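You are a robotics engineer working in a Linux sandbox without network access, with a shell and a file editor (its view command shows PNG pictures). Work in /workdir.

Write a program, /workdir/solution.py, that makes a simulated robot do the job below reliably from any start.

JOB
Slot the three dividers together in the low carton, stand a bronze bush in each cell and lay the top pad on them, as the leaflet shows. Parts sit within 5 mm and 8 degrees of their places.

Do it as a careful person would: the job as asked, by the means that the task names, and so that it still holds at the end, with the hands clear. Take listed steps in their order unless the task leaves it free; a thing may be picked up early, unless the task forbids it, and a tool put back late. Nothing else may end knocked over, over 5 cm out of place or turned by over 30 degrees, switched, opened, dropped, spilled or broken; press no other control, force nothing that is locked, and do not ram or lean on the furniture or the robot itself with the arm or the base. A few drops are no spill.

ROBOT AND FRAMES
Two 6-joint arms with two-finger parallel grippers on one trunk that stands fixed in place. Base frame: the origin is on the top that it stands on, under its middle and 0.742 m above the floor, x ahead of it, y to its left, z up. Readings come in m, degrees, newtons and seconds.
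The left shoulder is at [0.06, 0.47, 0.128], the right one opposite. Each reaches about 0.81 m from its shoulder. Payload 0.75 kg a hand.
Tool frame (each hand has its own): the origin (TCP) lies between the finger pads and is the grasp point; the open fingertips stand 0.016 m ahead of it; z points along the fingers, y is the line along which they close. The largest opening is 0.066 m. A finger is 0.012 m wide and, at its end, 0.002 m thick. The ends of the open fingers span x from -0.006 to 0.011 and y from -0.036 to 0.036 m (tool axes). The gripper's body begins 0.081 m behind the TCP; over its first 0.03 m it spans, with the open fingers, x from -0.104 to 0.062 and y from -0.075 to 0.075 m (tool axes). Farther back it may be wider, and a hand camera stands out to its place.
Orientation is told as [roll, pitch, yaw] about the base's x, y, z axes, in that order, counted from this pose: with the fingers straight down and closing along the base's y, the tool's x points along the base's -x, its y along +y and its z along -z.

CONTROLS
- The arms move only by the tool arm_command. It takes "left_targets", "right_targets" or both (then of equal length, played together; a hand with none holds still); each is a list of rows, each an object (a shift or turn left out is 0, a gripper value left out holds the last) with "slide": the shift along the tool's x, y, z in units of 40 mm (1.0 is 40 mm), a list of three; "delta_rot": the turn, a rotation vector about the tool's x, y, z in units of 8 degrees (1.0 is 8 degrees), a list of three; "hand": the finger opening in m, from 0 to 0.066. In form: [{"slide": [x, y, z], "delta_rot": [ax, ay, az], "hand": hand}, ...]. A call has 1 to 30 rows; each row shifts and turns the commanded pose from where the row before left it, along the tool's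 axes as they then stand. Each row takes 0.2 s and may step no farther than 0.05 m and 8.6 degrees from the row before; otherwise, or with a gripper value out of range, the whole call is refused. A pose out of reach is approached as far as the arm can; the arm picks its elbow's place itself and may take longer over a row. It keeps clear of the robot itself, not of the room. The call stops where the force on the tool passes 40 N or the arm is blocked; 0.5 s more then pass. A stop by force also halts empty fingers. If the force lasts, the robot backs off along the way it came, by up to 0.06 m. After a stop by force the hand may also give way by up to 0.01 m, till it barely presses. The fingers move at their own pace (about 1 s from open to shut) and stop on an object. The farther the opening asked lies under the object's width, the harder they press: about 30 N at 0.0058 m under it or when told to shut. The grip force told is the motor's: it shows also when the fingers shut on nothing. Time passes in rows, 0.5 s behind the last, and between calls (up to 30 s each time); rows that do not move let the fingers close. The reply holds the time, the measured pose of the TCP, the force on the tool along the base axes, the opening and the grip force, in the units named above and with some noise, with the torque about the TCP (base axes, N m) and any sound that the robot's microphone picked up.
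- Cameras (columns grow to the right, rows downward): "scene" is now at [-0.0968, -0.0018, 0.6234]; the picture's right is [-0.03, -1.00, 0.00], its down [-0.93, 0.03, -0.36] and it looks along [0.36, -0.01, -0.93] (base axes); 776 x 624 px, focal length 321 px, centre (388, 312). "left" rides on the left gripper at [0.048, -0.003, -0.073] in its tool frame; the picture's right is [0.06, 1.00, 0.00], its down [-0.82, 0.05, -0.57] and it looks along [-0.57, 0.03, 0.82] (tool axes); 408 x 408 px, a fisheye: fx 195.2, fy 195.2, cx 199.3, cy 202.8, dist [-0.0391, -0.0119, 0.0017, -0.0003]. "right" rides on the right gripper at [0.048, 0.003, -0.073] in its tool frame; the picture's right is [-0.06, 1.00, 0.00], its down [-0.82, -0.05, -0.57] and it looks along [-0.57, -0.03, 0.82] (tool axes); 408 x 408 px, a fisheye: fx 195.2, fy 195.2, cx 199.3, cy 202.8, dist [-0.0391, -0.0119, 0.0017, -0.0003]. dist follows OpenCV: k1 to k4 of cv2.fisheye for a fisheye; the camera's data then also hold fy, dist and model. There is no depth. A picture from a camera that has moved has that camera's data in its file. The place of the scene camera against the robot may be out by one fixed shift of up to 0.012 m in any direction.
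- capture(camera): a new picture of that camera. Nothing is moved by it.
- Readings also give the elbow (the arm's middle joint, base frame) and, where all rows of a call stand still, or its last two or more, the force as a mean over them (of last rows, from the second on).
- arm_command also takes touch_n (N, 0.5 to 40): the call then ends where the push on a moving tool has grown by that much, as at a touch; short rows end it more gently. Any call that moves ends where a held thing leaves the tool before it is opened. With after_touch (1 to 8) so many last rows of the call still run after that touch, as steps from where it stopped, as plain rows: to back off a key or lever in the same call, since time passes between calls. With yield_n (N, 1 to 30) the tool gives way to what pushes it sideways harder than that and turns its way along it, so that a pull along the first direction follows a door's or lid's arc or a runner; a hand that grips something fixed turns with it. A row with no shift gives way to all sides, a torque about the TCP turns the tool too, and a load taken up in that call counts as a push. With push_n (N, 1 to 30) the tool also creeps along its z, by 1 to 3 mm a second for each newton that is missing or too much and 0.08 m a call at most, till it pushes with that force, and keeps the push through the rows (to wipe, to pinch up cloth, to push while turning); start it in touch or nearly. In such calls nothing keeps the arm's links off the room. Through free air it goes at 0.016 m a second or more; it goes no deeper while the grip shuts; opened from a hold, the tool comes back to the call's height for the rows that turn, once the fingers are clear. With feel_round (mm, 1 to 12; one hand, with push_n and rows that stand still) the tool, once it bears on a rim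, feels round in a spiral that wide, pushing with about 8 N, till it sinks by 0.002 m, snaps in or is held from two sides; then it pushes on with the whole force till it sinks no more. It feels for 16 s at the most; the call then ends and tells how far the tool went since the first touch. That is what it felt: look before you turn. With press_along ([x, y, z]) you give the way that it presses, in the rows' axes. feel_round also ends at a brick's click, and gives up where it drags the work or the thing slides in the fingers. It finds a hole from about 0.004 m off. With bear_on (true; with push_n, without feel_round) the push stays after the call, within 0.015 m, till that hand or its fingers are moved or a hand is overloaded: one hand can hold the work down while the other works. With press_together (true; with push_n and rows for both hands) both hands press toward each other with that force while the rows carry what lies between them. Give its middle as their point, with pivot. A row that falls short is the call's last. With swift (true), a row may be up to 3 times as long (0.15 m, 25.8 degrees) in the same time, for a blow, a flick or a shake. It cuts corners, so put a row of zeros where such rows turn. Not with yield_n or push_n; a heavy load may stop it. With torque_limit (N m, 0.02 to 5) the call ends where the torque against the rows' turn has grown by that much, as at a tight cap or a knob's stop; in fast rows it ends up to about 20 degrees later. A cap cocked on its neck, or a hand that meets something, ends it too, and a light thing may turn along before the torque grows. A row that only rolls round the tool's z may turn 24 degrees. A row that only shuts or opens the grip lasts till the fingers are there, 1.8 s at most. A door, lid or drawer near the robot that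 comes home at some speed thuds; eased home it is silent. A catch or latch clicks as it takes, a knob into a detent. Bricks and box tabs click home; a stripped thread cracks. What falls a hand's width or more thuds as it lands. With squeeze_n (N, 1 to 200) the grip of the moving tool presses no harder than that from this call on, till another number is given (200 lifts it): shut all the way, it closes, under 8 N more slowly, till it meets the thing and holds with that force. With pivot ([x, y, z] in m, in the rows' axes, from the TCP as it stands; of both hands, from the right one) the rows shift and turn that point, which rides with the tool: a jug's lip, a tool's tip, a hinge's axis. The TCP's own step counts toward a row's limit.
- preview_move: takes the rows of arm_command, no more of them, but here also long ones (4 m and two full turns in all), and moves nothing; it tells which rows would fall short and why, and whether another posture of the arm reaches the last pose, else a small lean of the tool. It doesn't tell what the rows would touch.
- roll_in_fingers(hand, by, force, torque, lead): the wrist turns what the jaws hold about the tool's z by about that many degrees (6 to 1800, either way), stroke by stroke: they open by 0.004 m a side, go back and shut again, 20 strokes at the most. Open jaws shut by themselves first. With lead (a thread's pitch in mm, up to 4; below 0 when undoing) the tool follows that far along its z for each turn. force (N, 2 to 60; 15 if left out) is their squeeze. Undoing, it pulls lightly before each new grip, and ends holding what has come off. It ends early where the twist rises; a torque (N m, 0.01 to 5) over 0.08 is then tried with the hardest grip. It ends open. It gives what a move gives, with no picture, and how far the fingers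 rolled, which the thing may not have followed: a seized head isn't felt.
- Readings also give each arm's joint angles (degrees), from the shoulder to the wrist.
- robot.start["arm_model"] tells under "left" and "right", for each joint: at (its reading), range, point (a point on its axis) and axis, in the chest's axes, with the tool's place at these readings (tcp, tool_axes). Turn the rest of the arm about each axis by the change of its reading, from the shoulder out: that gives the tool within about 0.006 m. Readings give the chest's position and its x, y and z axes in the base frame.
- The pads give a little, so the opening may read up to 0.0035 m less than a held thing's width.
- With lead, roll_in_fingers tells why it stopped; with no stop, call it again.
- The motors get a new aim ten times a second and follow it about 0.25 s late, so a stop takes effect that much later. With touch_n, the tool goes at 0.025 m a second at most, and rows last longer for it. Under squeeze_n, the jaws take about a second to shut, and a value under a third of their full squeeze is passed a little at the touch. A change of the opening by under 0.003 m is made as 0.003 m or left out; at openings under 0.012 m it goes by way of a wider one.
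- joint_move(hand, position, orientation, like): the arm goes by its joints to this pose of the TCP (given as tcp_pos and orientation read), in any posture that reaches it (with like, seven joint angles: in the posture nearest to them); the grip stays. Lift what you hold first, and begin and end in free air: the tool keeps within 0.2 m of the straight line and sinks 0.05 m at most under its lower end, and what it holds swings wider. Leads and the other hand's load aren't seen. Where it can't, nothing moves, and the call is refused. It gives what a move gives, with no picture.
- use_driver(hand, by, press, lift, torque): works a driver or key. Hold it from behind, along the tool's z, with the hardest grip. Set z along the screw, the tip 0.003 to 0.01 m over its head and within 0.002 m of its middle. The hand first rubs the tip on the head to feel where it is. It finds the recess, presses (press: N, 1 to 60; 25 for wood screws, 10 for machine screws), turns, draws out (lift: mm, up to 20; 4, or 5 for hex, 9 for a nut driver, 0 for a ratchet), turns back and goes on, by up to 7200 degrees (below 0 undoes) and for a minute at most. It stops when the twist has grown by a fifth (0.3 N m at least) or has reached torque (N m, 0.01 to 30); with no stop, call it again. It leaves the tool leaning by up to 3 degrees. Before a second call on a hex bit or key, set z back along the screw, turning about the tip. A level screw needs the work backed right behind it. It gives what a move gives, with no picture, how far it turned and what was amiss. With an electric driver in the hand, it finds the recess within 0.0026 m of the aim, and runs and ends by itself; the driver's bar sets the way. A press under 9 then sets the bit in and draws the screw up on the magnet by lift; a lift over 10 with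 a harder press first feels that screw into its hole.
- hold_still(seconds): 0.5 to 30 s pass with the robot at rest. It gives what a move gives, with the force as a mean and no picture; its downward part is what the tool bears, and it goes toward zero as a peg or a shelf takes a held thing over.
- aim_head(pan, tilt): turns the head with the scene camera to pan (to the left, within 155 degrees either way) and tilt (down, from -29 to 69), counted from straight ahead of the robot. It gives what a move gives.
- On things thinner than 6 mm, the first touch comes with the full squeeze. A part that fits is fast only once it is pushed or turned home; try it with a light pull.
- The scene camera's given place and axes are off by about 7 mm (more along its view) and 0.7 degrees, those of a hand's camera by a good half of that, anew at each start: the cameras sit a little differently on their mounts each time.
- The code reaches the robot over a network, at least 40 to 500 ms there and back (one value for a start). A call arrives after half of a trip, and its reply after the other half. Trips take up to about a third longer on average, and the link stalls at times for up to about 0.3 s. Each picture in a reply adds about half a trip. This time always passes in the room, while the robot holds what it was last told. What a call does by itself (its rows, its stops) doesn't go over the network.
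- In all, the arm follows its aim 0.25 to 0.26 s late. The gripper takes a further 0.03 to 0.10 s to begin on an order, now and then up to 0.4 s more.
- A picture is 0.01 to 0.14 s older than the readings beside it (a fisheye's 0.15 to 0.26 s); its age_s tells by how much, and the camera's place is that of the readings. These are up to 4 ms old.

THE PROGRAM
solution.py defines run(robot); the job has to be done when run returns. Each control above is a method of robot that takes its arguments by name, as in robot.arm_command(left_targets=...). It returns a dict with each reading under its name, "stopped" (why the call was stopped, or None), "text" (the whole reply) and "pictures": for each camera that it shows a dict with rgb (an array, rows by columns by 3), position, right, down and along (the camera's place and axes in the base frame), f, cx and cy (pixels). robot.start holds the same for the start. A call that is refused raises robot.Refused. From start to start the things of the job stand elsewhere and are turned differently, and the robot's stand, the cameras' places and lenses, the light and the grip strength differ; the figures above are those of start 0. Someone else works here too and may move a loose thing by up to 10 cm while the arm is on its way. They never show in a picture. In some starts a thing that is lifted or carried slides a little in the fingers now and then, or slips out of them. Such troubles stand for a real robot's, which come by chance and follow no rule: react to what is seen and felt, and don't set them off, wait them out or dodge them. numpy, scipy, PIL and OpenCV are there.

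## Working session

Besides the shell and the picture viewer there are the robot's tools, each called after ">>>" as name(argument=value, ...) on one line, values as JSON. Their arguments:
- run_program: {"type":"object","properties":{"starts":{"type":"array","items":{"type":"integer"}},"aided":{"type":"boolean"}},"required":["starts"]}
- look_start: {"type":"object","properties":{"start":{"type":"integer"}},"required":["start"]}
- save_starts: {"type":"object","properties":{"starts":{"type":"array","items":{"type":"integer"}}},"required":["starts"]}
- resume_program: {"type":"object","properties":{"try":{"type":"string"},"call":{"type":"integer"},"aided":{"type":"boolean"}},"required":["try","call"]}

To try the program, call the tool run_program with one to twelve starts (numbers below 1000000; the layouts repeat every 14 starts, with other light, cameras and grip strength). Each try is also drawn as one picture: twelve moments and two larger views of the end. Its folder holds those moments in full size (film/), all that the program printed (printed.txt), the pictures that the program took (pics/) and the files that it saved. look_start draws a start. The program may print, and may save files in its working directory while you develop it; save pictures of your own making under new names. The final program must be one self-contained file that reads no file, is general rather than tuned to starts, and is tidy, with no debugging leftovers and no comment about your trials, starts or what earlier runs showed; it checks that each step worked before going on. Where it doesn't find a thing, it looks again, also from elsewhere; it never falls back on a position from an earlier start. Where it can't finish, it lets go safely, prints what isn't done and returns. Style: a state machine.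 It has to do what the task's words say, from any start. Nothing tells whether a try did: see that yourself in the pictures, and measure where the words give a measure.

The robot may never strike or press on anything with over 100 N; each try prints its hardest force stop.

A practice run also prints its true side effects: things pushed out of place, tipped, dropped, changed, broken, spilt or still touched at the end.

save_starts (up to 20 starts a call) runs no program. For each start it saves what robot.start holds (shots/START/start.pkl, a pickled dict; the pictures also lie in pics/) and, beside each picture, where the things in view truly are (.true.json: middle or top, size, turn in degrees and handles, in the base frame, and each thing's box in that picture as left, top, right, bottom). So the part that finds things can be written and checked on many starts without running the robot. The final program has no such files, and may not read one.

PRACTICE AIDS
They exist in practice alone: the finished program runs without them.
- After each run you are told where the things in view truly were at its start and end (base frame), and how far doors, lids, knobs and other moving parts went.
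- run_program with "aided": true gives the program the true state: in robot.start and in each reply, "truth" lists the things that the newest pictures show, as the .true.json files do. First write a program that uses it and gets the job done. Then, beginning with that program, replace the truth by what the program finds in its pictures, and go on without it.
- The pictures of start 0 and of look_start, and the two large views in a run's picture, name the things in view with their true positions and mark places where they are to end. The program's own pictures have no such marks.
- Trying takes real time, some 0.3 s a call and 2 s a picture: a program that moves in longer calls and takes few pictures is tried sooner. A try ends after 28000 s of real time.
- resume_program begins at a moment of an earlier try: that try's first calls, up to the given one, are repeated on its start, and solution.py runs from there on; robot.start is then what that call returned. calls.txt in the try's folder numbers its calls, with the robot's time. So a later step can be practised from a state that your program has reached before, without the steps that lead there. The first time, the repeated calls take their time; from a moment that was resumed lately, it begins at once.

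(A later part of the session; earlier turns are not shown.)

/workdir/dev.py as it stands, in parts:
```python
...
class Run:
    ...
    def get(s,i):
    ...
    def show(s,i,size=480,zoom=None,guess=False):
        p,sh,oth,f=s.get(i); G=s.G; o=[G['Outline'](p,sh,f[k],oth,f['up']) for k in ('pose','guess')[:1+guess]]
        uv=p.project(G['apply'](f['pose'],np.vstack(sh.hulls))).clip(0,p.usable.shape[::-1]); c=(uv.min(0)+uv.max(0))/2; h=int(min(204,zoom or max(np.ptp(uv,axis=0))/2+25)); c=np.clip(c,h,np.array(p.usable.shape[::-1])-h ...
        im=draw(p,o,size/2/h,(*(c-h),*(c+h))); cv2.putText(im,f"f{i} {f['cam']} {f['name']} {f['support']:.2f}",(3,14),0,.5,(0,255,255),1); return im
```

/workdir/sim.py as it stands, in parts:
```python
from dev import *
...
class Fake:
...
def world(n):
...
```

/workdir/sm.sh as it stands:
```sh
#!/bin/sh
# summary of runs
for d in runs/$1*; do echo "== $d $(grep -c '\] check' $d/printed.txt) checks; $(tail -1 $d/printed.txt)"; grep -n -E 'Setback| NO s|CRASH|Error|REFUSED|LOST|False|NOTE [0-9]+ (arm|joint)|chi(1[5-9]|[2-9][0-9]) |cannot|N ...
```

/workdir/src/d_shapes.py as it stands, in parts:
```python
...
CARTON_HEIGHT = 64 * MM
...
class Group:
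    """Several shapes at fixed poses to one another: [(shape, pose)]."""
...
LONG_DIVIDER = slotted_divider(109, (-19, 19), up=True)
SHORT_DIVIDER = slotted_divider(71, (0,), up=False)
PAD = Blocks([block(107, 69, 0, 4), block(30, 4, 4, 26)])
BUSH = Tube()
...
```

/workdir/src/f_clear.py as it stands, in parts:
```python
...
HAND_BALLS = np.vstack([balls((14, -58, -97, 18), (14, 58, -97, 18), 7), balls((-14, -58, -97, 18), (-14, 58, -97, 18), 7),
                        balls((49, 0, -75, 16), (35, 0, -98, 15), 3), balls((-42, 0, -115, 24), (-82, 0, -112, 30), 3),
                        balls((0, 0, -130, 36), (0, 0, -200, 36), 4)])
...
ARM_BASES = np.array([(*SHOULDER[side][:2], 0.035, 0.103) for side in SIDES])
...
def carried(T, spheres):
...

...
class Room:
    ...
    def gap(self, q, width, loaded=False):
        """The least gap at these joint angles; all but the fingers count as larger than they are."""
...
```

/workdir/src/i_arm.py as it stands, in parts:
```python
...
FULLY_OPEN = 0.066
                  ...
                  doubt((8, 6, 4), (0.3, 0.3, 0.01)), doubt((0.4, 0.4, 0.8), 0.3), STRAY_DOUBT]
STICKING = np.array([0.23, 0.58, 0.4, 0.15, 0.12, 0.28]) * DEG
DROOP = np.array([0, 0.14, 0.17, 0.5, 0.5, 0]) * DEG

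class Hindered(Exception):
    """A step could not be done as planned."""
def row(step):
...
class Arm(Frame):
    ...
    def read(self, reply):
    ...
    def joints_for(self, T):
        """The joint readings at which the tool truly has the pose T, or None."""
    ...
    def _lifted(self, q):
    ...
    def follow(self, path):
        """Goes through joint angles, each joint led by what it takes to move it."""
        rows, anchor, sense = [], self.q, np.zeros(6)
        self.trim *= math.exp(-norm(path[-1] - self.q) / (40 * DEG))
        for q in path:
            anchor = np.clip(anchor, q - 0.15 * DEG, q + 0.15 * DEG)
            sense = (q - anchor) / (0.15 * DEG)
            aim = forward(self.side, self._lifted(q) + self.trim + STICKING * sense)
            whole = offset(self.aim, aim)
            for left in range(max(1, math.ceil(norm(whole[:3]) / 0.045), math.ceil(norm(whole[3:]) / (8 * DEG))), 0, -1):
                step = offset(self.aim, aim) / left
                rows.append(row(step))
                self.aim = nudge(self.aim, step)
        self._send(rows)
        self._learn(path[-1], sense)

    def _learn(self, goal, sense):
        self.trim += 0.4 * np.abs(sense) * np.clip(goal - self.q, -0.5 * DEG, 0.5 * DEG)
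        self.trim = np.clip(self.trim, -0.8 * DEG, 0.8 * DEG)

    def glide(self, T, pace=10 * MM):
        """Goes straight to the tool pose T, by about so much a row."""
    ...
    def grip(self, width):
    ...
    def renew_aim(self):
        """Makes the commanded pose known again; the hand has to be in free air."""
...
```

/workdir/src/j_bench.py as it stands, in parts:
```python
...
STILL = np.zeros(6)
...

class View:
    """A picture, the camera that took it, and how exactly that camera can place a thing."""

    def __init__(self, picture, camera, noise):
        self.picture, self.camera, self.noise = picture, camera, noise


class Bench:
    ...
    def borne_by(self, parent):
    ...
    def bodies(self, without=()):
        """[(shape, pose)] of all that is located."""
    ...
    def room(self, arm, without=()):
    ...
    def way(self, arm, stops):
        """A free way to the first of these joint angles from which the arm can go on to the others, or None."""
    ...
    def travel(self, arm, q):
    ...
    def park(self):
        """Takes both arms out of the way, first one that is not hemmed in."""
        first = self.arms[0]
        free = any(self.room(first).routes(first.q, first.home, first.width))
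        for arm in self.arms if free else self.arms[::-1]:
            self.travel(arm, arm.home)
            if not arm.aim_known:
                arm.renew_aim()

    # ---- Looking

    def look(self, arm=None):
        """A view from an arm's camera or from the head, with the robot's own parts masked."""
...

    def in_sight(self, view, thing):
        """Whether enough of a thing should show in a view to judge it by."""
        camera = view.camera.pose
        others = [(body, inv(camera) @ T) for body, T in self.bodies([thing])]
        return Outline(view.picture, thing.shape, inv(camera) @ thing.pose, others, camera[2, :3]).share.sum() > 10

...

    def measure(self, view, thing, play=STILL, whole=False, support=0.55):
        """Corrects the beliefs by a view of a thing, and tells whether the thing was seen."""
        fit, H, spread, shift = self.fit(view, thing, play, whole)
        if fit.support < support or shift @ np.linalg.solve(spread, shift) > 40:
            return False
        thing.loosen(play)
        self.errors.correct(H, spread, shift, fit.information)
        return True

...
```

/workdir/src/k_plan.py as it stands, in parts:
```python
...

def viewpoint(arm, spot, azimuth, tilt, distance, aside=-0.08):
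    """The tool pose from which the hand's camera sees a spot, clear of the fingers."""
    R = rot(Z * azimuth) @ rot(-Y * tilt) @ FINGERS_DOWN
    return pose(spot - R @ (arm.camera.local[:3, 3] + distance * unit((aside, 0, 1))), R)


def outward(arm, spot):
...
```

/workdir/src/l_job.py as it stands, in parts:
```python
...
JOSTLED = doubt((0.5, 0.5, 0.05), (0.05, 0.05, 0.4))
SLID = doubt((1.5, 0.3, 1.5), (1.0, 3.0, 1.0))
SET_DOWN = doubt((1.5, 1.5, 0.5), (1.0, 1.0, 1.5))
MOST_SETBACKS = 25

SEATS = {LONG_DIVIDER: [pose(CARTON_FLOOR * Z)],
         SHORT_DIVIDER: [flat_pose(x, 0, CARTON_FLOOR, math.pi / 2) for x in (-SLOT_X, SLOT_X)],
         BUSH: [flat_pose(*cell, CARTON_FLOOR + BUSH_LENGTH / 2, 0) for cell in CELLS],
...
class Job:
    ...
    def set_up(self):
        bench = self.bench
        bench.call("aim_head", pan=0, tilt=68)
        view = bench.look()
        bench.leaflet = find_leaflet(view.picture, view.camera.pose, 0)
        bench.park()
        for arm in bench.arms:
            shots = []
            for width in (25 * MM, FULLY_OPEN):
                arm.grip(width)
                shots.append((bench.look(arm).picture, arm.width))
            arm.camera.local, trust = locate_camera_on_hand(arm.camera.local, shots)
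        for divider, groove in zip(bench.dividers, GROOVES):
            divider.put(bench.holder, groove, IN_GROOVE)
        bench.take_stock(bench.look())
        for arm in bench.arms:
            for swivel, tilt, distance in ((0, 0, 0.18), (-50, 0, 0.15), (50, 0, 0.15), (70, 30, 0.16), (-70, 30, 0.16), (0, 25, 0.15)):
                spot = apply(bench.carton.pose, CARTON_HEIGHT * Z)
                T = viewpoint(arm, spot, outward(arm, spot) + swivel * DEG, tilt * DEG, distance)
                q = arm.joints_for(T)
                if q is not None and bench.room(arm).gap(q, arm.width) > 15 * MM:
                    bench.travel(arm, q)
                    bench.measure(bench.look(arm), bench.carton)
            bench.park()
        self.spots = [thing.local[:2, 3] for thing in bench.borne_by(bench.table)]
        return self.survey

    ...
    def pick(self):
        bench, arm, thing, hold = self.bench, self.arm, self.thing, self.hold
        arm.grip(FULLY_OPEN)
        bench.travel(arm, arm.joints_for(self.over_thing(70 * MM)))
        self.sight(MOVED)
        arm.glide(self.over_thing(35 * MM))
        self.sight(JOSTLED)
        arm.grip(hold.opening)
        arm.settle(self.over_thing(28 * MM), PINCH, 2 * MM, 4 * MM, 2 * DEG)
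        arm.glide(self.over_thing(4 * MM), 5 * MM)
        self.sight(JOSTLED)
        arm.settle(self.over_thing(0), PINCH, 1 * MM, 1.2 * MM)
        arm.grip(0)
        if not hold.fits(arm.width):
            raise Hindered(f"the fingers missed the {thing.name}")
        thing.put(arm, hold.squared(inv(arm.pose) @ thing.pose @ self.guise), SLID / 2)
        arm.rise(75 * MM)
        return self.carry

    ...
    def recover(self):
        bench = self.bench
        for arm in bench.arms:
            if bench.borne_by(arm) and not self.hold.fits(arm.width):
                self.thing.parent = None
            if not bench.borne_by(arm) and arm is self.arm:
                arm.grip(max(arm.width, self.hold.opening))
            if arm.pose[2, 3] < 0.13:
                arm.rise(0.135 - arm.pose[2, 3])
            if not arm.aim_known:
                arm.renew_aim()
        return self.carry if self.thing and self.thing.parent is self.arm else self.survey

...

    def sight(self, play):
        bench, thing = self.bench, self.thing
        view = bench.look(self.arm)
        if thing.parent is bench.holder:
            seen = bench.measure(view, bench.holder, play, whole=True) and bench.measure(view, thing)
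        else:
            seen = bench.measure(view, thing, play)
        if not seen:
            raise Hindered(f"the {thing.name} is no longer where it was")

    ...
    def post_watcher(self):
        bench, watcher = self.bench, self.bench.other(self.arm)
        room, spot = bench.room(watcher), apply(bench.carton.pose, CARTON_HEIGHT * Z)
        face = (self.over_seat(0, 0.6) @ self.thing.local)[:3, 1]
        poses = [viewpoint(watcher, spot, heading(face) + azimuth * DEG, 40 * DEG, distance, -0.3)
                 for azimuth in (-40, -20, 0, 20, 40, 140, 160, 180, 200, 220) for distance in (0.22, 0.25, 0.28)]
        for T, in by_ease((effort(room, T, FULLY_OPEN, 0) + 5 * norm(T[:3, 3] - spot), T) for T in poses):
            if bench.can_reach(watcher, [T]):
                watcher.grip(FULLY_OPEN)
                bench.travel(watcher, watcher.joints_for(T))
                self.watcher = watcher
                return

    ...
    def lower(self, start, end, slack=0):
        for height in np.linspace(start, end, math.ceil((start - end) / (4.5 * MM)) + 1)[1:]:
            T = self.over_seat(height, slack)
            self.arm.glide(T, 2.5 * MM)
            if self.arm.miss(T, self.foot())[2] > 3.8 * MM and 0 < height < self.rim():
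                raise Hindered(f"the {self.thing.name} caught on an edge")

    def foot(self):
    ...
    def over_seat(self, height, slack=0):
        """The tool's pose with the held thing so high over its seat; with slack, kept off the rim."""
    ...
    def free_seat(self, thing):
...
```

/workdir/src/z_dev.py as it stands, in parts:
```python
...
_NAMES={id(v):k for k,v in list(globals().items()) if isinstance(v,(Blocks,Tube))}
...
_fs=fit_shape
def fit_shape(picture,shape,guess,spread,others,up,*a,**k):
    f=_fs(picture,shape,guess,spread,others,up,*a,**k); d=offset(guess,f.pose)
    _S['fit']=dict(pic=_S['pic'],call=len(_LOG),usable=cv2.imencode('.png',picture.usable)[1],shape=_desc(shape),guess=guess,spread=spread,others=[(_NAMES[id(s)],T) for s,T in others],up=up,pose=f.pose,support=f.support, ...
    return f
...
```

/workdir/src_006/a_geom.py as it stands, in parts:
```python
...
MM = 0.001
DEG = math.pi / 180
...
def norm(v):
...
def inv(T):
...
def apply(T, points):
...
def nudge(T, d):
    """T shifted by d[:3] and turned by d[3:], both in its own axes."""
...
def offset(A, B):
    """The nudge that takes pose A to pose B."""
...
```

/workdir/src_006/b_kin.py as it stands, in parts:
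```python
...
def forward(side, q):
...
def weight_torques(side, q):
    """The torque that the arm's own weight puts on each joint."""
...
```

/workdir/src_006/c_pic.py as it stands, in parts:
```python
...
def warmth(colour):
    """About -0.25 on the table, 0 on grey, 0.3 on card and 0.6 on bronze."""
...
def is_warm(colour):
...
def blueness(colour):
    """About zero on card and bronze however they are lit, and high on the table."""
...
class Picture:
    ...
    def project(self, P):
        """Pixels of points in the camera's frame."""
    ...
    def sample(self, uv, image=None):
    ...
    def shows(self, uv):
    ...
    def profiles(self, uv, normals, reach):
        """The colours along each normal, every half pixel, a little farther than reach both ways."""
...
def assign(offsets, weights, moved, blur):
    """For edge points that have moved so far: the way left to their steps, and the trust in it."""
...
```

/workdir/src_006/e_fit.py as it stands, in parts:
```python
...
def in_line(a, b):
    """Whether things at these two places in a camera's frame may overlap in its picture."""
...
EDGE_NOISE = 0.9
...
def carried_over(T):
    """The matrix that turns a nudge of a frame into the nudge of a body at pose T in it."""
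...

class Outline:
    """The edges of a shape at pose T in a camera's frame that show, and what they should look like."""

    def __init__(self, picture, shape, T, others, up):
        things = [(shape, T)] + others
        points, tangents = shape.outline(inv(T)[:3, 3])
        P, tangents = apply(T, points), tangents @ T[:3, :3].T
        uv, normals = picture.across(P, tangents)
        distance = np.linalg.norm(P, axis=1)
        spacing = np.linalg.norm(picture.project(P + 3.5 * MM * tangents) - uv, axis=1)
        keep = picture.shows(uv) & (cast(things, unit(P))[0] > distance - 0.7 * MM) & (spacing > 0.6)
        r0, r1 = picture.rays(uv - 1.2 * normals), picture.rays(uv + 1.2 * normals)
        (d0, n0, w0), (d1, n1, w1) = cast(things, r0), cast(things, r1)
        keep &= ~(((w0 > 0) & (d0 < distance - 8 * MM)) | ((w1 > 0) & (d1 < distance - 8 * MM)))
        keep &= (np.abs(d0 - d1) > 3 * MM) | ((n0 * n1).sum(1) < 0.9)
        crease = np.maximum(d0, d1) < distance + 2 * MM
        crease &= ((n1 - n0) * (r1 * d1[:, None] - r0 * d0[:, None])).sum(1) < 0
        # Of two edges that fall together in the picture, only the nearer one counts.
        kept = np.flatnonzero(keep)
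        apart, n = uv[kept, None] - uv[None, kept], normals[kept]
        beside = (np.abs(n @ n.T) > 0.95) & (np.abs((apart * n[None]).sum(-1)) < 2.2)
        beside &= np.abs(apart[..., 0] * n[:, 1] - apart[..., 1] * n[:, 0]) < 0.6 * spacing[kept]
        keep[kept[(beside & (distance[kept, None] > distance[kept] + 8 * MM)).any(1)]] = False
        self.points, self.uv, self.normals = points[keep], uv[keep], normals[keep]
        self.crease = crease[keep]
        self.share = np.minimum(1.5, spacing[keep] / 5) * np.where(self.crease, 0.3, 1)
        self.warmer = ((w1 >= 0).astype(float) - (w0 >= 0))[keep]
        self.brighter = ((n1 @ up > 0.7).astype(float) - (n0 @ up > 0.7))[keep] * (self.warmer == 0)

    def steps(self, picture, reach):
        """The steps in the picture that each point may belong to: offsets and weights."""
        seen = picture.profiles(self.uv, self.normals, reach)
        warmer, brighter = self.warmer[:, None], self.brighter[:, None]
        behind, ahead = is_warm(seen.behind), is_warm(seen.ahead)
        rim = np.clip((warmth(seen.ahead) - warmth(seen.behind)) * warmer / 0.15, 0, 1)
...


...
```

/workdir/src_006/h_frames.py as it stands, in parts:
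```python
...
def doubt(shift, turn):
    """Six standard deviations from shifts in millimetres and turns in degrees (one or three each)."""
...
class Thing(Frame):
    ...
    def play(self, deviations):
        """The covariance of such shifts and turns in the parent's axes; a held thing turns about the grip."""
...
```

```bash
cd /workdir
python3 - <<'E'
p='/workdir/src/e_fit.py'; s=open(p).read()
a=s.index("class Outline:"); b=s.index("        points, tangents = shape.outline(inv(T)")
s=s[:a]+'''class Sight:
    """A picture, the pose of its camera, and the bodies [(shape, pose)] that are known to be there."""

    def __init__(self, picture, camera, bodies):
        self.picture, self.eye, self.to_camera = picture, camera[:3, 3], inv(camera)
        self.bodies = [(shape, self.to_camera @ T) for shape, T in bodies]


class Outline:
    """The edges of a shape at pose T that show in a sight, and what they should look like."""

    def __init__(self, sight, shape, T):
        self.sight, picture, up, T = sight, sight.picture, sight.to_camera[:3, 2], sight.to_camera @ T
        things = [(shape, T)] + [(body, U) for body, U in sight.bodies if in_line(T[:3, 3], U[:3, 3])]
'''+s[b:]
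a=s.index("    def steps(self, picture, reach)")
s=s[:a]+'''    def steps(self, reach, creases):
        """The steps in the picture that each point may belong to: offsets and weights."""
        seen = self.sight.picture.profiles(self.uv, self.normals, reach)
        warmer, brighter = self.warmer[:, None], self.brighter[:, None]
        behind, ahead = is_warm(seen.behind), is_warm(seen.ahead)
        rim = np.clip((warmth(seen.ahead) - warmth(seen.behind)) * warmer / 0.15, 0, 1)
        rim *= np.maximum(np.where(warmer > 0, ahead, behind), 0.3)
        light = np.sign(seen.change[:, 1:-1].sum(-1)) * brighter
        inner = np.where(warmer != 0, 0.15, 0.6 + 0.35 * light) * np.minimum(behind, ahead)
        inner += 0.1 * (warmer == 0) * np.maximum(behind, ahead)
        offsets, weights = map(np.hstack, zip(seen.steps(-1.6 * warmer * blueness(seen.change), rim),
                                              seen.steps(np.linalg.norm(seen.change, axis=-1), inner)))
        return offsets, weights * (creases | ~self.crease[:, None])

    def pull(self, T, steps, blur):
        """For the shape at pose T: the information in the steps, their pull on it, and each point's trust."""
        picture, T = self.sight.picture, self.sight.to_camera @ T
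        P = apply(T, self.points)
        miss, trust = assign(*steps, ((picture.project(P) - self.uv) * self.normals).sum(1), blur)
        slope = picture.slope(P, self.normals) @ T[:3, :3]
        J = np.c_[slope, np.cross(self.points, slope)]
        weighted = J.T * trust * self.share / max(EDGE_NOISE, blur) ** 2
        return weighted @ J, weighted @ miss, trust


class Fit:
    """A shape's pose, what the pictures tell of it, what part of its edges they show, and of how many."""

    def __init__(self, T, information, support, count):
        self.pose, self.information, self.support, self.count = T, information, support, count


ROUGH_ROUNDS, FINE_ROUNDS = ((7, 2.5), (4, 1.4), (3, 0.8)), ((3, 0.7), (3, 0.6))


def refine(sights, shape, T, guess, prior, rounds):
    """Draws the shape's edges on to those in the pictures, held toward the guess by the prior."""
    for reach, blur in rounds:
        outlines = [outline for outline in (Outline(sight, shape, T) for sight in sights) if len(outline.uv) > 4]
        if not outlines:
            return Fit(T, np.zeros((6, 6)), 0.0, 0.0)
        steps = [outline.steps(reach, creases=blur <= 1) for outline in outlines]
        for _ in range(4):
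            H, g, trusts = zip(*(outline.pull(T, found, blur) for outline, found in zip(outlines, steps)))
            T = nudge(T, np.linalg.solve(sum(H) + prior, sum(g) + prior @ offset(T, guess)))
    share = np.concatenate([outline.share for outline in outlines])
    return Fit(T, sum(H), float(np.concatenate(trusts) @ share / share.sum()) / 0.8, share.sum())


def likely_poses(sight, shape, guess, spread, count):
    """A few distinct poses about the guess whose outlines lie well on the picture."""
    picture, outline = sight.picture, Outline(sight, shape, guess)
    if len(outline.uv) < 5:
        return []
    pick = slice(None, None, max(1, len(outline.uv) // 110))
    points, normals, share = outline.points[pick], outline.normals[pick], outline.share[pick]
    warmer, brighter = outline.warmer[pick], outline.brighter[pick]
    draws = np.random.default_rng(0).normal(size=(3000, 6))
    nudges = 1.2 * draws @ np.linalg.cholesky(spread).T
    moved = nudges[:, None, :3] + points @ Rotation.from_rotvec(-nudges[:, 3:]).as_matrix()
    uv = picture.project(apply(sight.to_camera @ guess, moved))
    if np.std(uv, axis=0).mean() < 1.2:
        return []
    maps = cv2.GaussianBlur(np.dstack([is_warm(picture.rgb), np.log(picture.rgb.mean(-1) + 30)]), (0, 0), 1.2)
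    behind, ahead = picture.sample(uv - 2.5 * normals, maps), picture.sample(uv + 2.5 * normals, maps)
    light = np.clip((ahead[..., 1] - behind[..., 1]) / 0.25, -1, 1)
    inner = (0.3 * np.abs(light) + 0.25 * light * brighter + 0.2) * np.minimum(behind[..., 0], ahead[..., 0])
    merit = np.where(warmer != 0, (ahead[..., 0] - behind[..., 0]) * warmer, inner)
    score = np.where(picture.shows(uv), merit, 0.15) @ share / share.sum() - 0.003 * (draws ** 2).sum(1)
    chosen = []
    for k in np.argsort(-score)[:80]:
        if len(chosen) < count and all(np.abs(uv[k] - uv[j]).mean() > 1.5 for j in chosen):
            chosen.append(k)
    return [nudge(guess, nudges[k]) for k in chosen]


def fit_shape(sight, shape, guess, spread):
    """The best fit of a shape about a guess with the covariance spread."""
    prior = np.linalg.inv(spread)

    def merit(fit):
        d = offset(guess, fit.pose)
        return (fit.support - 0.3) * fit.count / (usual + 1) - 0.003 * d @ prior @ d

    fits = [refine([sight], shape, T, guess, prior, ROUGH_ROUNDS)
            for T in [guess] + likely_poses(sight, shape, guess, spread, 5)]
    usual = np.median([fit.count for fit in fits])
    return refine([sight], shape, max(fits, key=merit).pose, guess, prior, FINE_ROUNDS)
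'''
open(p,'w').write(s)

p='/workdir/src/j_bench.py'; s=open(p).read()
a=s.index("    def in_sight"); b=s.index("    def measure")
s=s[:a]+'''    def sight(self, view, without=()):
        return Sight(view.picture, view.camera.pose, self.bodies(without))

    def in_sight(self, view, thing):
        """Whether enough of a thing should show in a view to judge it by."""
        return Outline(self.sight(view, [thing]), thing.shape, thing.pose).share.sum() > 10

    def fit(self, view, thing, play=STILL, whole=False):
        """Fits a thing that may have moved by play; whole takes in what it bears."""
        borne = self.borne_by(thing) if whole else []
        shape = Group([(thing.shape, np.eye(4))] + [(each.shape, each.local) for each in borne])
        H = thing.slope() - carried_over(inv(view.camera.pose) @ thing.pose) @ view.camera.slope()
        spread = H @ self.errors.P @ H.T + thing.play(play) + np.diag(view.noise ** 2)
        fit = fit_shape(self.sight(view, [thing] + borne), shape, thing.pose, spread)
        return fit, H, spread, offset(thing.pose, fit.pose)

    def look_round(self, arm, spot, angles):
        """Yields views of a spot, one for each (swivel, tilt, distance) that the arm can take."""
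        for swivel, tilt, distance in angles:
            for farther in (0, 0.03, 0.06):
                q = arm.joints_for(viewpoint(arm, spot, outward(arm, spot) + swivel * DEG, tilt * DEG, distance + farther))
                path = q is not None and self.room(arm).gap(q, arm.width) > 15 * MM and self.way(arm, [q])
                if path:
                    arm.follow(path)
                    yield self.look(arm)
                    break
        self.park()

'''+s[b:]
s=s.replace('''            if not arm.aim_known:
                arm.renew_aim()
''','''            if not arm.aim_known:
                arm.renew_aim()
            if not self.borne_by(arm):
                arm.grip(FULLY_OPEN)
''')
k=open('/workdir/src/k_plan.py').read(); a=k.index("def viewpoint"); vp=k[a:]; open('/workdir/src/k_plan.py','w').write(k[:a].rstrip()+'\n')
s=s.replace("class View:",vp+"\n\nclass View:")
open(p,'w').write(s)

p='/workdir/src/i_arm.py'; s=open(p).read()
s=s.replace("STICKING = np.array([0.23, 0.58, 0.4, 0.15, 0.12, 0.28]) * DEG\nDROOP = np.array([0, 0.14, 0.17, 0.5, 0.5, 0]) * DEG",
"STICKING = np.array([0.27, 0.15, 0.45, 0.14, 0.1, 0.29]) * DEG\nSTICKING_BY_LOAD = np.array([0, 0.075, 0, 0, 0, 0]) * DEG\nDROOP = np.array([0, 0.165, 0.165, 0.8, 0.5, 0]) * DEG")
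s=s.replace('''            aim = forward(self.side, self._lifted(q) + self.trim + STICKING * sense)''','''            lead = sense * (STICKING + STICKING_BY_LOAD * np.abs(weight_torques(self.side, q)))
            aim = forward(self.side, self._lifted(q) + self.trim + lead)''')
s=s.replace("self.trim += 0.4 *","self.trim += 0.3 *")
open(p,'w').write(s)

p='/workdir/src/l_job.py'; s=open(p).read()
a=s.index("            for swivel, tilt, distance in ((0, 0, 0.18)"); b=s.index("        self.spots =")
s=s[:a]+'''            for view in bench.look_round(arm, apply(bench.carton.pose, CARTON_HEIGHT * Z), GAUGING_VIEWS):
                bench.measure(view, bench.carton)
'''+s[b:]
s=s.replace("MOST_SETBACKS = 25\n",'''MOST_SETBACKS = 25
GAUGING_VIEWS = ((0, 0, 0.18), (-50, 0, 0.15), (50, 0, 0.15), (70, 30, 0.16), (-70, 30, 0.16), (0, 25, 0.15))
HUNTING_VIEWS = ((0, 0, 0.2), (-65, 35, 0.22), (0, 38, 0.22), (65, 35, 0.22))
''')
s=s.replace("SLID = doubt((1.5, 0.3, 1.5), (1.0, 3.0, 1.0))","GRIPPED = doubt((0.8, 0.2, 0.8), (0.4, 1.5, 0.4))\nSLID = doubt((1.5, 0.05, 1.5), (0.1, 3.0, 0.1))").replace("self.guise), SLID / 2)","self.guise), GRIPPED)")
s=s.replace('''            self.arm.glide(T, 2.5 * MM)
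            if self.arm.miss(T, self.foot())[2] > 3.8 * MM and 0 < height < self.rim():
                raise''','''            for _ in range(3):
                self.arm.glide(T, 2.5 * MM)
                if self.arm.miss(T, self.foot())[2] < 3.2 * MM or height < 0:
                    break
            else:
                raise''')
s=s.replace('''        face = (self.over_seat(0, 0.6)''','''        seated = carried(self.over_seat(0), HAND_BALLS)
        room.other_arm = np.r_[room.other_arm, seated, seated + (0, 0, 0.04, 0), seated + (0, 0, 0.08, 0)]
        face = (self.over_seat(0, 0.6)''')
s=s.replace('''        return self.carry if self.thing and self.thing.parent is self.arm else self.survey''','''        if self.watcher:
            watcher, self.watcher = self.watcher, None
            bench.travel(watcher, watcher.home)
        return self.carry if self.thing and self.thing.parent is self.arm else self.survey''')
s=s.replace("self.sight(","self.eye(").replace("def sight(self, play)","def eye(self, play)")
open(p,'w').write(s)

p='/workdir/src/z_dev.py'; s=open(p).read()
s=s.replace('''def fit_shape(picture,shape,guess,spread,others,up,*a,**k):
    f=_fs(picture,shape,guess,spread,others,up,*a,**k); d=offset(guess,f.pose)''','''def fit_shape(sight,shape,guess,spread):
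    f=_fs(sight,shape,guess,spread); d=offset(guess,f.pose); picture=sight.picture; cam=inv(sight.to_camera); others=[(s,cam@T) for s,T in sight.bodies]''').replace("up=up,","camera=cam,")
open(p,'w').write(s)
p='/workdir/dev.py'; s=open(p).read()
s=s.replace("o=[G['Outline'](p,sh,f[k],oth,f['up'])","si=G['Sight'](p,f['camera'],oth); o=[G['Outline'](si,sh,f[k])").replace("G['apply'](f['pose'],np.vstack","G['apply'](si.to_camera@f['pose'],np.vstack")
open(p,'w').write(s)
E
cat > src/x_inject.py <<'E'


# dev only: opens the fingers at a random row of a carry, to exercise the recovery
_INJ = {'left': None, 'plan': lambda job: None, 'rng': None}
_send0 = Arm._send
def _send(self, rows):
    job = _INJ.get('job')
    if _INJ['left'] is not None and job.bench.borne_by(self) and 'hand' not in rows[0]:
        k = _INJ['left']
        if k < len(rows):
            _INJ['left'] = None
            rows = [dict(r) for r in rows[:k + 3]]; rows[k]['hand'] = float(min(0.066, self.width + 0.012))
            print('   INJECT drop of', job.thing.name)
            _send0(self, rows + [row(np.zeros(6))] * 3); self.grip(0)
            raise Hindered('injected slip')
        _INJ['left'] -= len(rows)
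    _send0(self, rows)
Arm._send = _send
_pick0 = Job.pick
def _pick(self):
    if _INJ['rng'] is None:
        _INJ['rng'] = np.random.default_rng(int(np.asarray(self.bench.robot.start['pictures']['scene']['f']) * 1000))
    _INJ['job'] = self; _INJ['left'] = _INJ['plan'](self)
    return _pick0(self)
Job.pick = _pick
def _when():
    r = _INJ['rng']
    return int(r.integers(4, 38) if r.random() < 0.75 else r.integers(38, 60))
E
cat > src/x_drops.py <<'E'


def _plan(job):
    mode = _INJ.setdefault('mode', _INJ['rng'].choice([0, 0, 1, 1, 2]))
    return _when() if job.thing.shape in ([LONG_DIVIDER, SHORT_DIVIDER], [SHORT_DIVIDER], [BUSH, PAD])[mode] else None
_INJ['plan'] = _plan
_H = []
def _recover(self, _r=Job.recover):
    import pickle
    bench, thing = self.bench, self.thing; last = thing.pose
    nxt = _r(self)
    if thing.parent is not None: return nxt
    bench.park(); views = [(bench.look(), bench.scene_camera.pose, len(_LOG))]; truth = list(_S['truth'])
    spot = np.r_[last[:2, 3], 0.035]
    for arm in bench.arms:
        for v in bench.look_round(arm, spot, HUNTING_VIEWS):
            views.append((v, v.camera.pose, len(_LOG))); truth += _S['truth']
    truth = list({(t['name'], tuple(t['centre'])): t for t in truth if thing.name in t['name']}.values())
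    _H.append(dict(name=thing.name, shape=_NAMES[id(thing.shape)], last=last, table=bench.table.pose, truth=truth, leaflet=bench.leaflet, bodies=[(_NAMES[id(s)], T) for s, T in bench.bodies()],
                   views=[(cv2.imencode('.png', v.picture.usable)[1], T, c) for v, T, c in views]))
    pickle.dump(_H, open('hunts.pkl', 'wb'))
    print('   DROPPED', thing.name, (last[:3, 3] / MM).round(), [(t['centre'], t['tilt']) for t in truth])
    thing.local = self.free_seat(thing); self.packed.append(thing); bench.things.remove(thing)
    return None if _INJ['mode'] < 2 and len(self.packed) == 3 else self.survey
Job.recover = _recover
E
./mk.sh dev "src/x_inject.py src/x_drops.py"
```

```text
1821 solution.py
```

```bash
cd /workdir && cat mk.sh && wc -l src/*.py && cat src/x_inject.py src/x_drops.py src/z_dev.py
```

```text
#!/bin/sh
cd /workdir; cat src/[a-w]_*.py $2 > solution.py; [ "$1" = final ] || cat src/z_dev.py >> solution.py; python3 -c "import solution"; wc -l solution.py
   84 src/a_geom.py
   75 src/b_kin.py
  116 src/c_pic.py
  159 src/d_shapes.py
  219 src/e_fit.py
   87 src/f_clear.py
   94 src/g_find.py
   77 src/h_frames.py
  166 src/i_arm.py
  207 src/j_bench.py
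   73 src/k_plan.py
  327 src/l_job.py
   31 src/x_cal.py
   25 src/x_drops.py
   24 src/x_ik.py
   28 src/x_inject.py
   29 src/x_pos.py
   22 src/x_prev.py
   20 src/x_simple.py
   84 src/z_dev.py
 1947 total


# dev only: opens the fingers at a random row of a carry, to exercise the recovery
_INJ = {'left': None, 'plan': lambda job: None, 'rng': None}
_send0 = Arm._send
def _send(self, rows):
    job = _INJ.get('job')
    if _INJ['left'] is not None and job.bench.borne_by(self) and 'hand' not in rows[0]:
        k = _INJ['left']
        if k < len(rows):
            _INJ['left'] = None
            rows = [dict(r) for r in rows[:k + 3]]; rows[k]['hand'] = float(min(0.066, self.width + 0.012))
            print('   INJECT drop of', job.thing.name)
            _send0(self, rows + [row(np.zeros(6))] * 3); self.grip(0)
            raise Hindered('injected slip')
        _INJ['left'] -= len(rows)
    _send0(self, rows)
Arm._send = _send
_pick0 = Job.pick
def _pick(self):
    if _INJ['rng'] is None:
        _INJ['rng'] = np.random.default_rng(int(np.asarray(self.bench.robot.start['pictures']['scene']['f']) * 1000))
    _INJ['job'] = self; _INJ['left'] = _INJ['plan'](self)
    return _pick0(self)
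Job.pick = _pick
def _when():
    r = _INJ['rng']
    return int(r.integers(4, 38) if r.random() < 0.75 else r.integers(38, 60))


def _plan(job):
    mode = _INJ.setdefault('mode', _INJ['rng'].choice([0, 0, 1, 1, 2]))
    return _when() if job.thing.shape in ([LONG_DIVIDER, SHORT_DIVIDER], [SHORT_DIVIDER], [BUSH, PAD])[mode] else None
_INJ['plan'] = _plan
_H = []
def _recover(self, _r=Job.recover):
    import pickle
    bench, thing = self.bench, self.thing; last = thing.pose
    nxt = _r(self)
    if thing.parent is not None: return nxt
    bench.park(); views = [(bench.look(), bench.scene_camera.pose, len(_LOG))]; truth = list(_S['truth'])
    spot = np.r_[last[:2, 3], 0.035]
    for arm in bench.arms:
        for v in bench.look_round(arm, spot, HUNTING_VIEWS):
            views.append((v, v.camera.pose, len(_LOG))); truth += _S['truth']
    truth = list({(t['name'], tuple(t['centre'])): t for t in truth if thing.name in t['name']}.values())
    _H.append(dict(name=thing.name, shape=_NAMES[id(thing.shape)], last=last, table=bench.table.pose, truth=truth, leaflet=bench.leaflet, bodies=[(_NAMES[id(s)], T) for s, T in bench.bodies()],
                   views=[(cv2.imencode('.png', v.picture.usable)[1], T, c) for v, T, c in views]))
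    pickle.dump(_H, open('hunts.pkl', 'wb'))
    print('   DROPPED', thing.name, (last[:3, 3] / MM).round(), [(t['centre'], t['tilt']) for t in truth])
    thing.local = self.free_seat(thing); self.packed.append(thing); bench.things.remove(thing)
    return None if _INJ['mode'] < 2 and len(self.packed) == 3 else self.survey
Job.recover = _recover


# ---- development wrapper: records every call ----
import pickle as _pickle, traceback as _tb, time as _time, os as _os
_LOG = []; _U = np.r_[[MM]*3,[DEG]*3]; _S = {'pic':0,'truth':[],'t':0}
_KNOWN=('t:','left_','right_','chest','head pan','left joints','right joints','taken')
class _Rec:
    def __init__(s, robot):
        s._r = robot; s.start = robot.start; s.Refused = robot.Refused
    def __getattr__(s, name):
        f = getattr(s._r, name)
        def call(**kw):
            try:
                r = f(**kw)
            except s.Refused as e:
                _LOG.append((name, kw, {'refused': str(e)})); print('REFUSED', name, e); raise
            k = dict(r); k['pictures'] = {c: {a: (None if a == 'rgb' else b) for a, b in p.items()} for c, p in r['pictures'].items()}
            _LOG.append((name, kw, k)); _S['t']=r.get('t',_S['t'])
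            if name=='capture': _S['pic']+=1; _S['truth']=r.get('truth',[]); _S.update({'carton':t for t in _S['truth'] if 'carton' in t['name']})
            else:
                x=[l for l in r['text'].split('\n') if l and not l.startswith(_KNOWN)]
                if x and (name!='preview_move' or 'would fall short' in r['text']): print('   NOTE',len(_LOG),name,' / '.join(x)[:400])
            return r
        return call
def _wrap(cls,name,after=None,before=None):
    f=getattr(cls,name)
    def g(self,*a,**k):
        b=before(self,*a,**k) if before else None
        r=f(self,*a,**k)
        if after: after(self,r,b,*a,**k)
        return r
    g.__name__=name; setattr(cls,name,g)
_FITS=[]
_NAMES={id(v):k for k,v in list(globals().items()) if isinstance(v,(Blocks,Tube))}
def _desc(sh): return [(_NAMES[id(s)],T) for s,T in sh.parts] if isinstance(sh,Group) else [(_NAMES[id(sh)],np.eye(4))]
_fs=fit_shape
def fit_shape(sight,shape,guess,spread):
    f=_fs(sight,shape,guess,spread); d=offset(guess,f.pose); picture=sight.picture; cam=inv(sight.to_camera); others=[(s,cam@T) for s,T in sight.bodies]
    _S['fit']=dict(pic=_S['pic'],call=len(_LOG),usable=cv2.imencode('.png',picture.usable)[1],shape=_desc(shape),guess=guess,spread=spread,others=[(_NAMES[id(s)],T) for s,T in others],camera=cam,pose=f.pose,support=f.support,count=f.count,d=d,chi=d@np.linalg.solve(spread,d))
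    return f
def _meas(self,ok,b,view,thing,*a,**k):
    f=_S['fit']; f['ok']=ok; f['cam']=getattr(view.camera.parent,'side','scene'); f['name']=thing.name; f['on']=getattr(thing.parent,'name',None) or getattr(thing.parent,'side','table'); _FITS.append(f)
    print(f"   f{len(_FITS)-1} {f['cam']} {thing.name}@{f['on']} {'ok' if ok else 'NO'} s{f['support']:.2f} n{f['count']:.0f} chi{f['chi']:.0f}",' '.join(f'{v:.1f}' for v in f['d']/_U))
_wrap(Bench,'measure',_meas)
def _true(*a,**k):
    c=_S.get('carton')
    if c:
        C=flat_pose(*c['centre'][:2],c['foot_top_z'][0],c['yaw']*DEG)
        o=[f"{t['name'][:5]}({' '.join(f'{v:.0f}' for v in apply(inv(C),t['centre'])/MM)} y{wrap(t['yaw']-c['yaw'],90)*('bush' not in t['name']):.0f} t{t['tilt']})" for t in _S['truth'] if 'carton' not in t['name'] and (abs(apply(inv(C),t['centre'])[:2])<(.06,.04)).all()]
        print('   TRUE',*o)
def _bel(j,*a,**k):
    print('   BELIEF',*[f"{t.name[:5]}({' '.join(f'{v:.1f}' for v in t.local[:3,3]/MM)} y{wrap(heading(t.local[:3,0])/DEG,90)*(t.shape is not BUSH):.0f} t{math.acos(min(1,abs(t.local[2,2])))/DEG:.0f})" for t in j.bench.borne_by(j.bench.carton)]); _true()
_wrap(Job,'check',_bel)
def _tr(self,r,b,view):
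    l=[t.name for t in self.things if t not in self.located()]
    if l: print('   LOST',l)
_wrap(Bench,'take_stock',_tr)
_MOV=[]
_wrap(Arm,'_learn',before=lambda s,goal,sense:_MOV.append(dict(side=s.side,goal=goal,q=s.q,q0=_S['q0'],sense=sense,trim=s.trim.copy(),aim=s.aim,w=s.width,state=_S.get('state'),call=len(_LOG))))
_wrap(Arm,'follow',before=lambda s,p:_S.update(q0=s.q))
_wrap(Arm,'miss',lambda s,r,b,*a:_S.setdefault('miss',[]).append(r))
def _low(f):
    def lower(s,a,b,*r):
        _S['miss']=[]
        try: f(s,a,b,*r)
        finally: print(f'   lower {a/MM:.0f}..{b/MM:.0f}',' | '.join(' '.join(f'{v:.1f}' for v in m/MM) for m in _S['miss']))
    return lower
Job.lower=_low(Job.lower)
_lc=locate_camera_on_hand
def locate_camera_on_hand(m,shots):
    r=_lc(m,shots); print('   mount',offset(m,r[0])/_U,round(r[1],2)); return r
_wrap(Arm,'settle',lambda s,r,b,T,point=(0,0,0),*a,**k: print('   settle',len(_LOG)-b,r,(s.miss(T,point)/MM).round(1),round(norm(offset(s.pose,T)[3:])/DEG,1)),lambda *a,**k:len(_LOG))
_wrap(Arm,'grip',lambda s,r,b,w,**k: w<.001 and print('   grip',s.width,_LOG[-1][2][s.side+'_grip_force']))
for _n in ('set_up','calibrate','survey','choose','pick','carry','enter','insert','release','check','recover','lay_aside','press','finish','hand_over','hunt'):
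    if hasattr(Job,_n): _wrap(Job,_n,before=lambda s,_n=_n: _S.update(state=_n) or print(f"[{_S['t']:.0f}s c{len(_LOG)}] {_n}",*((s.arm.side,s.thing.name,(s.thing.pose[:3,3]/MM).round(),(s.arm.q/DEG).round(),s.arm.width) if _n in('pick','carry','enter') else ())))
_run = run
def run(robot):
    np.set_printoptions(precision=1, suppress=True, linewidth=200)
    try:
        _run(_Rec(robot))
    except Exception:
        print('CRASH',_tb.format_exc())
    finally:
        print('cpu',_time.process_time()); _pickle.dump((robot.start, _LOG), open('log.pkl', 'wb')); _pickle.dump(_FITS,open('fits.pkl','wb')); _pickle.dump(_MOV,open('mov.pkl','wb'))
```

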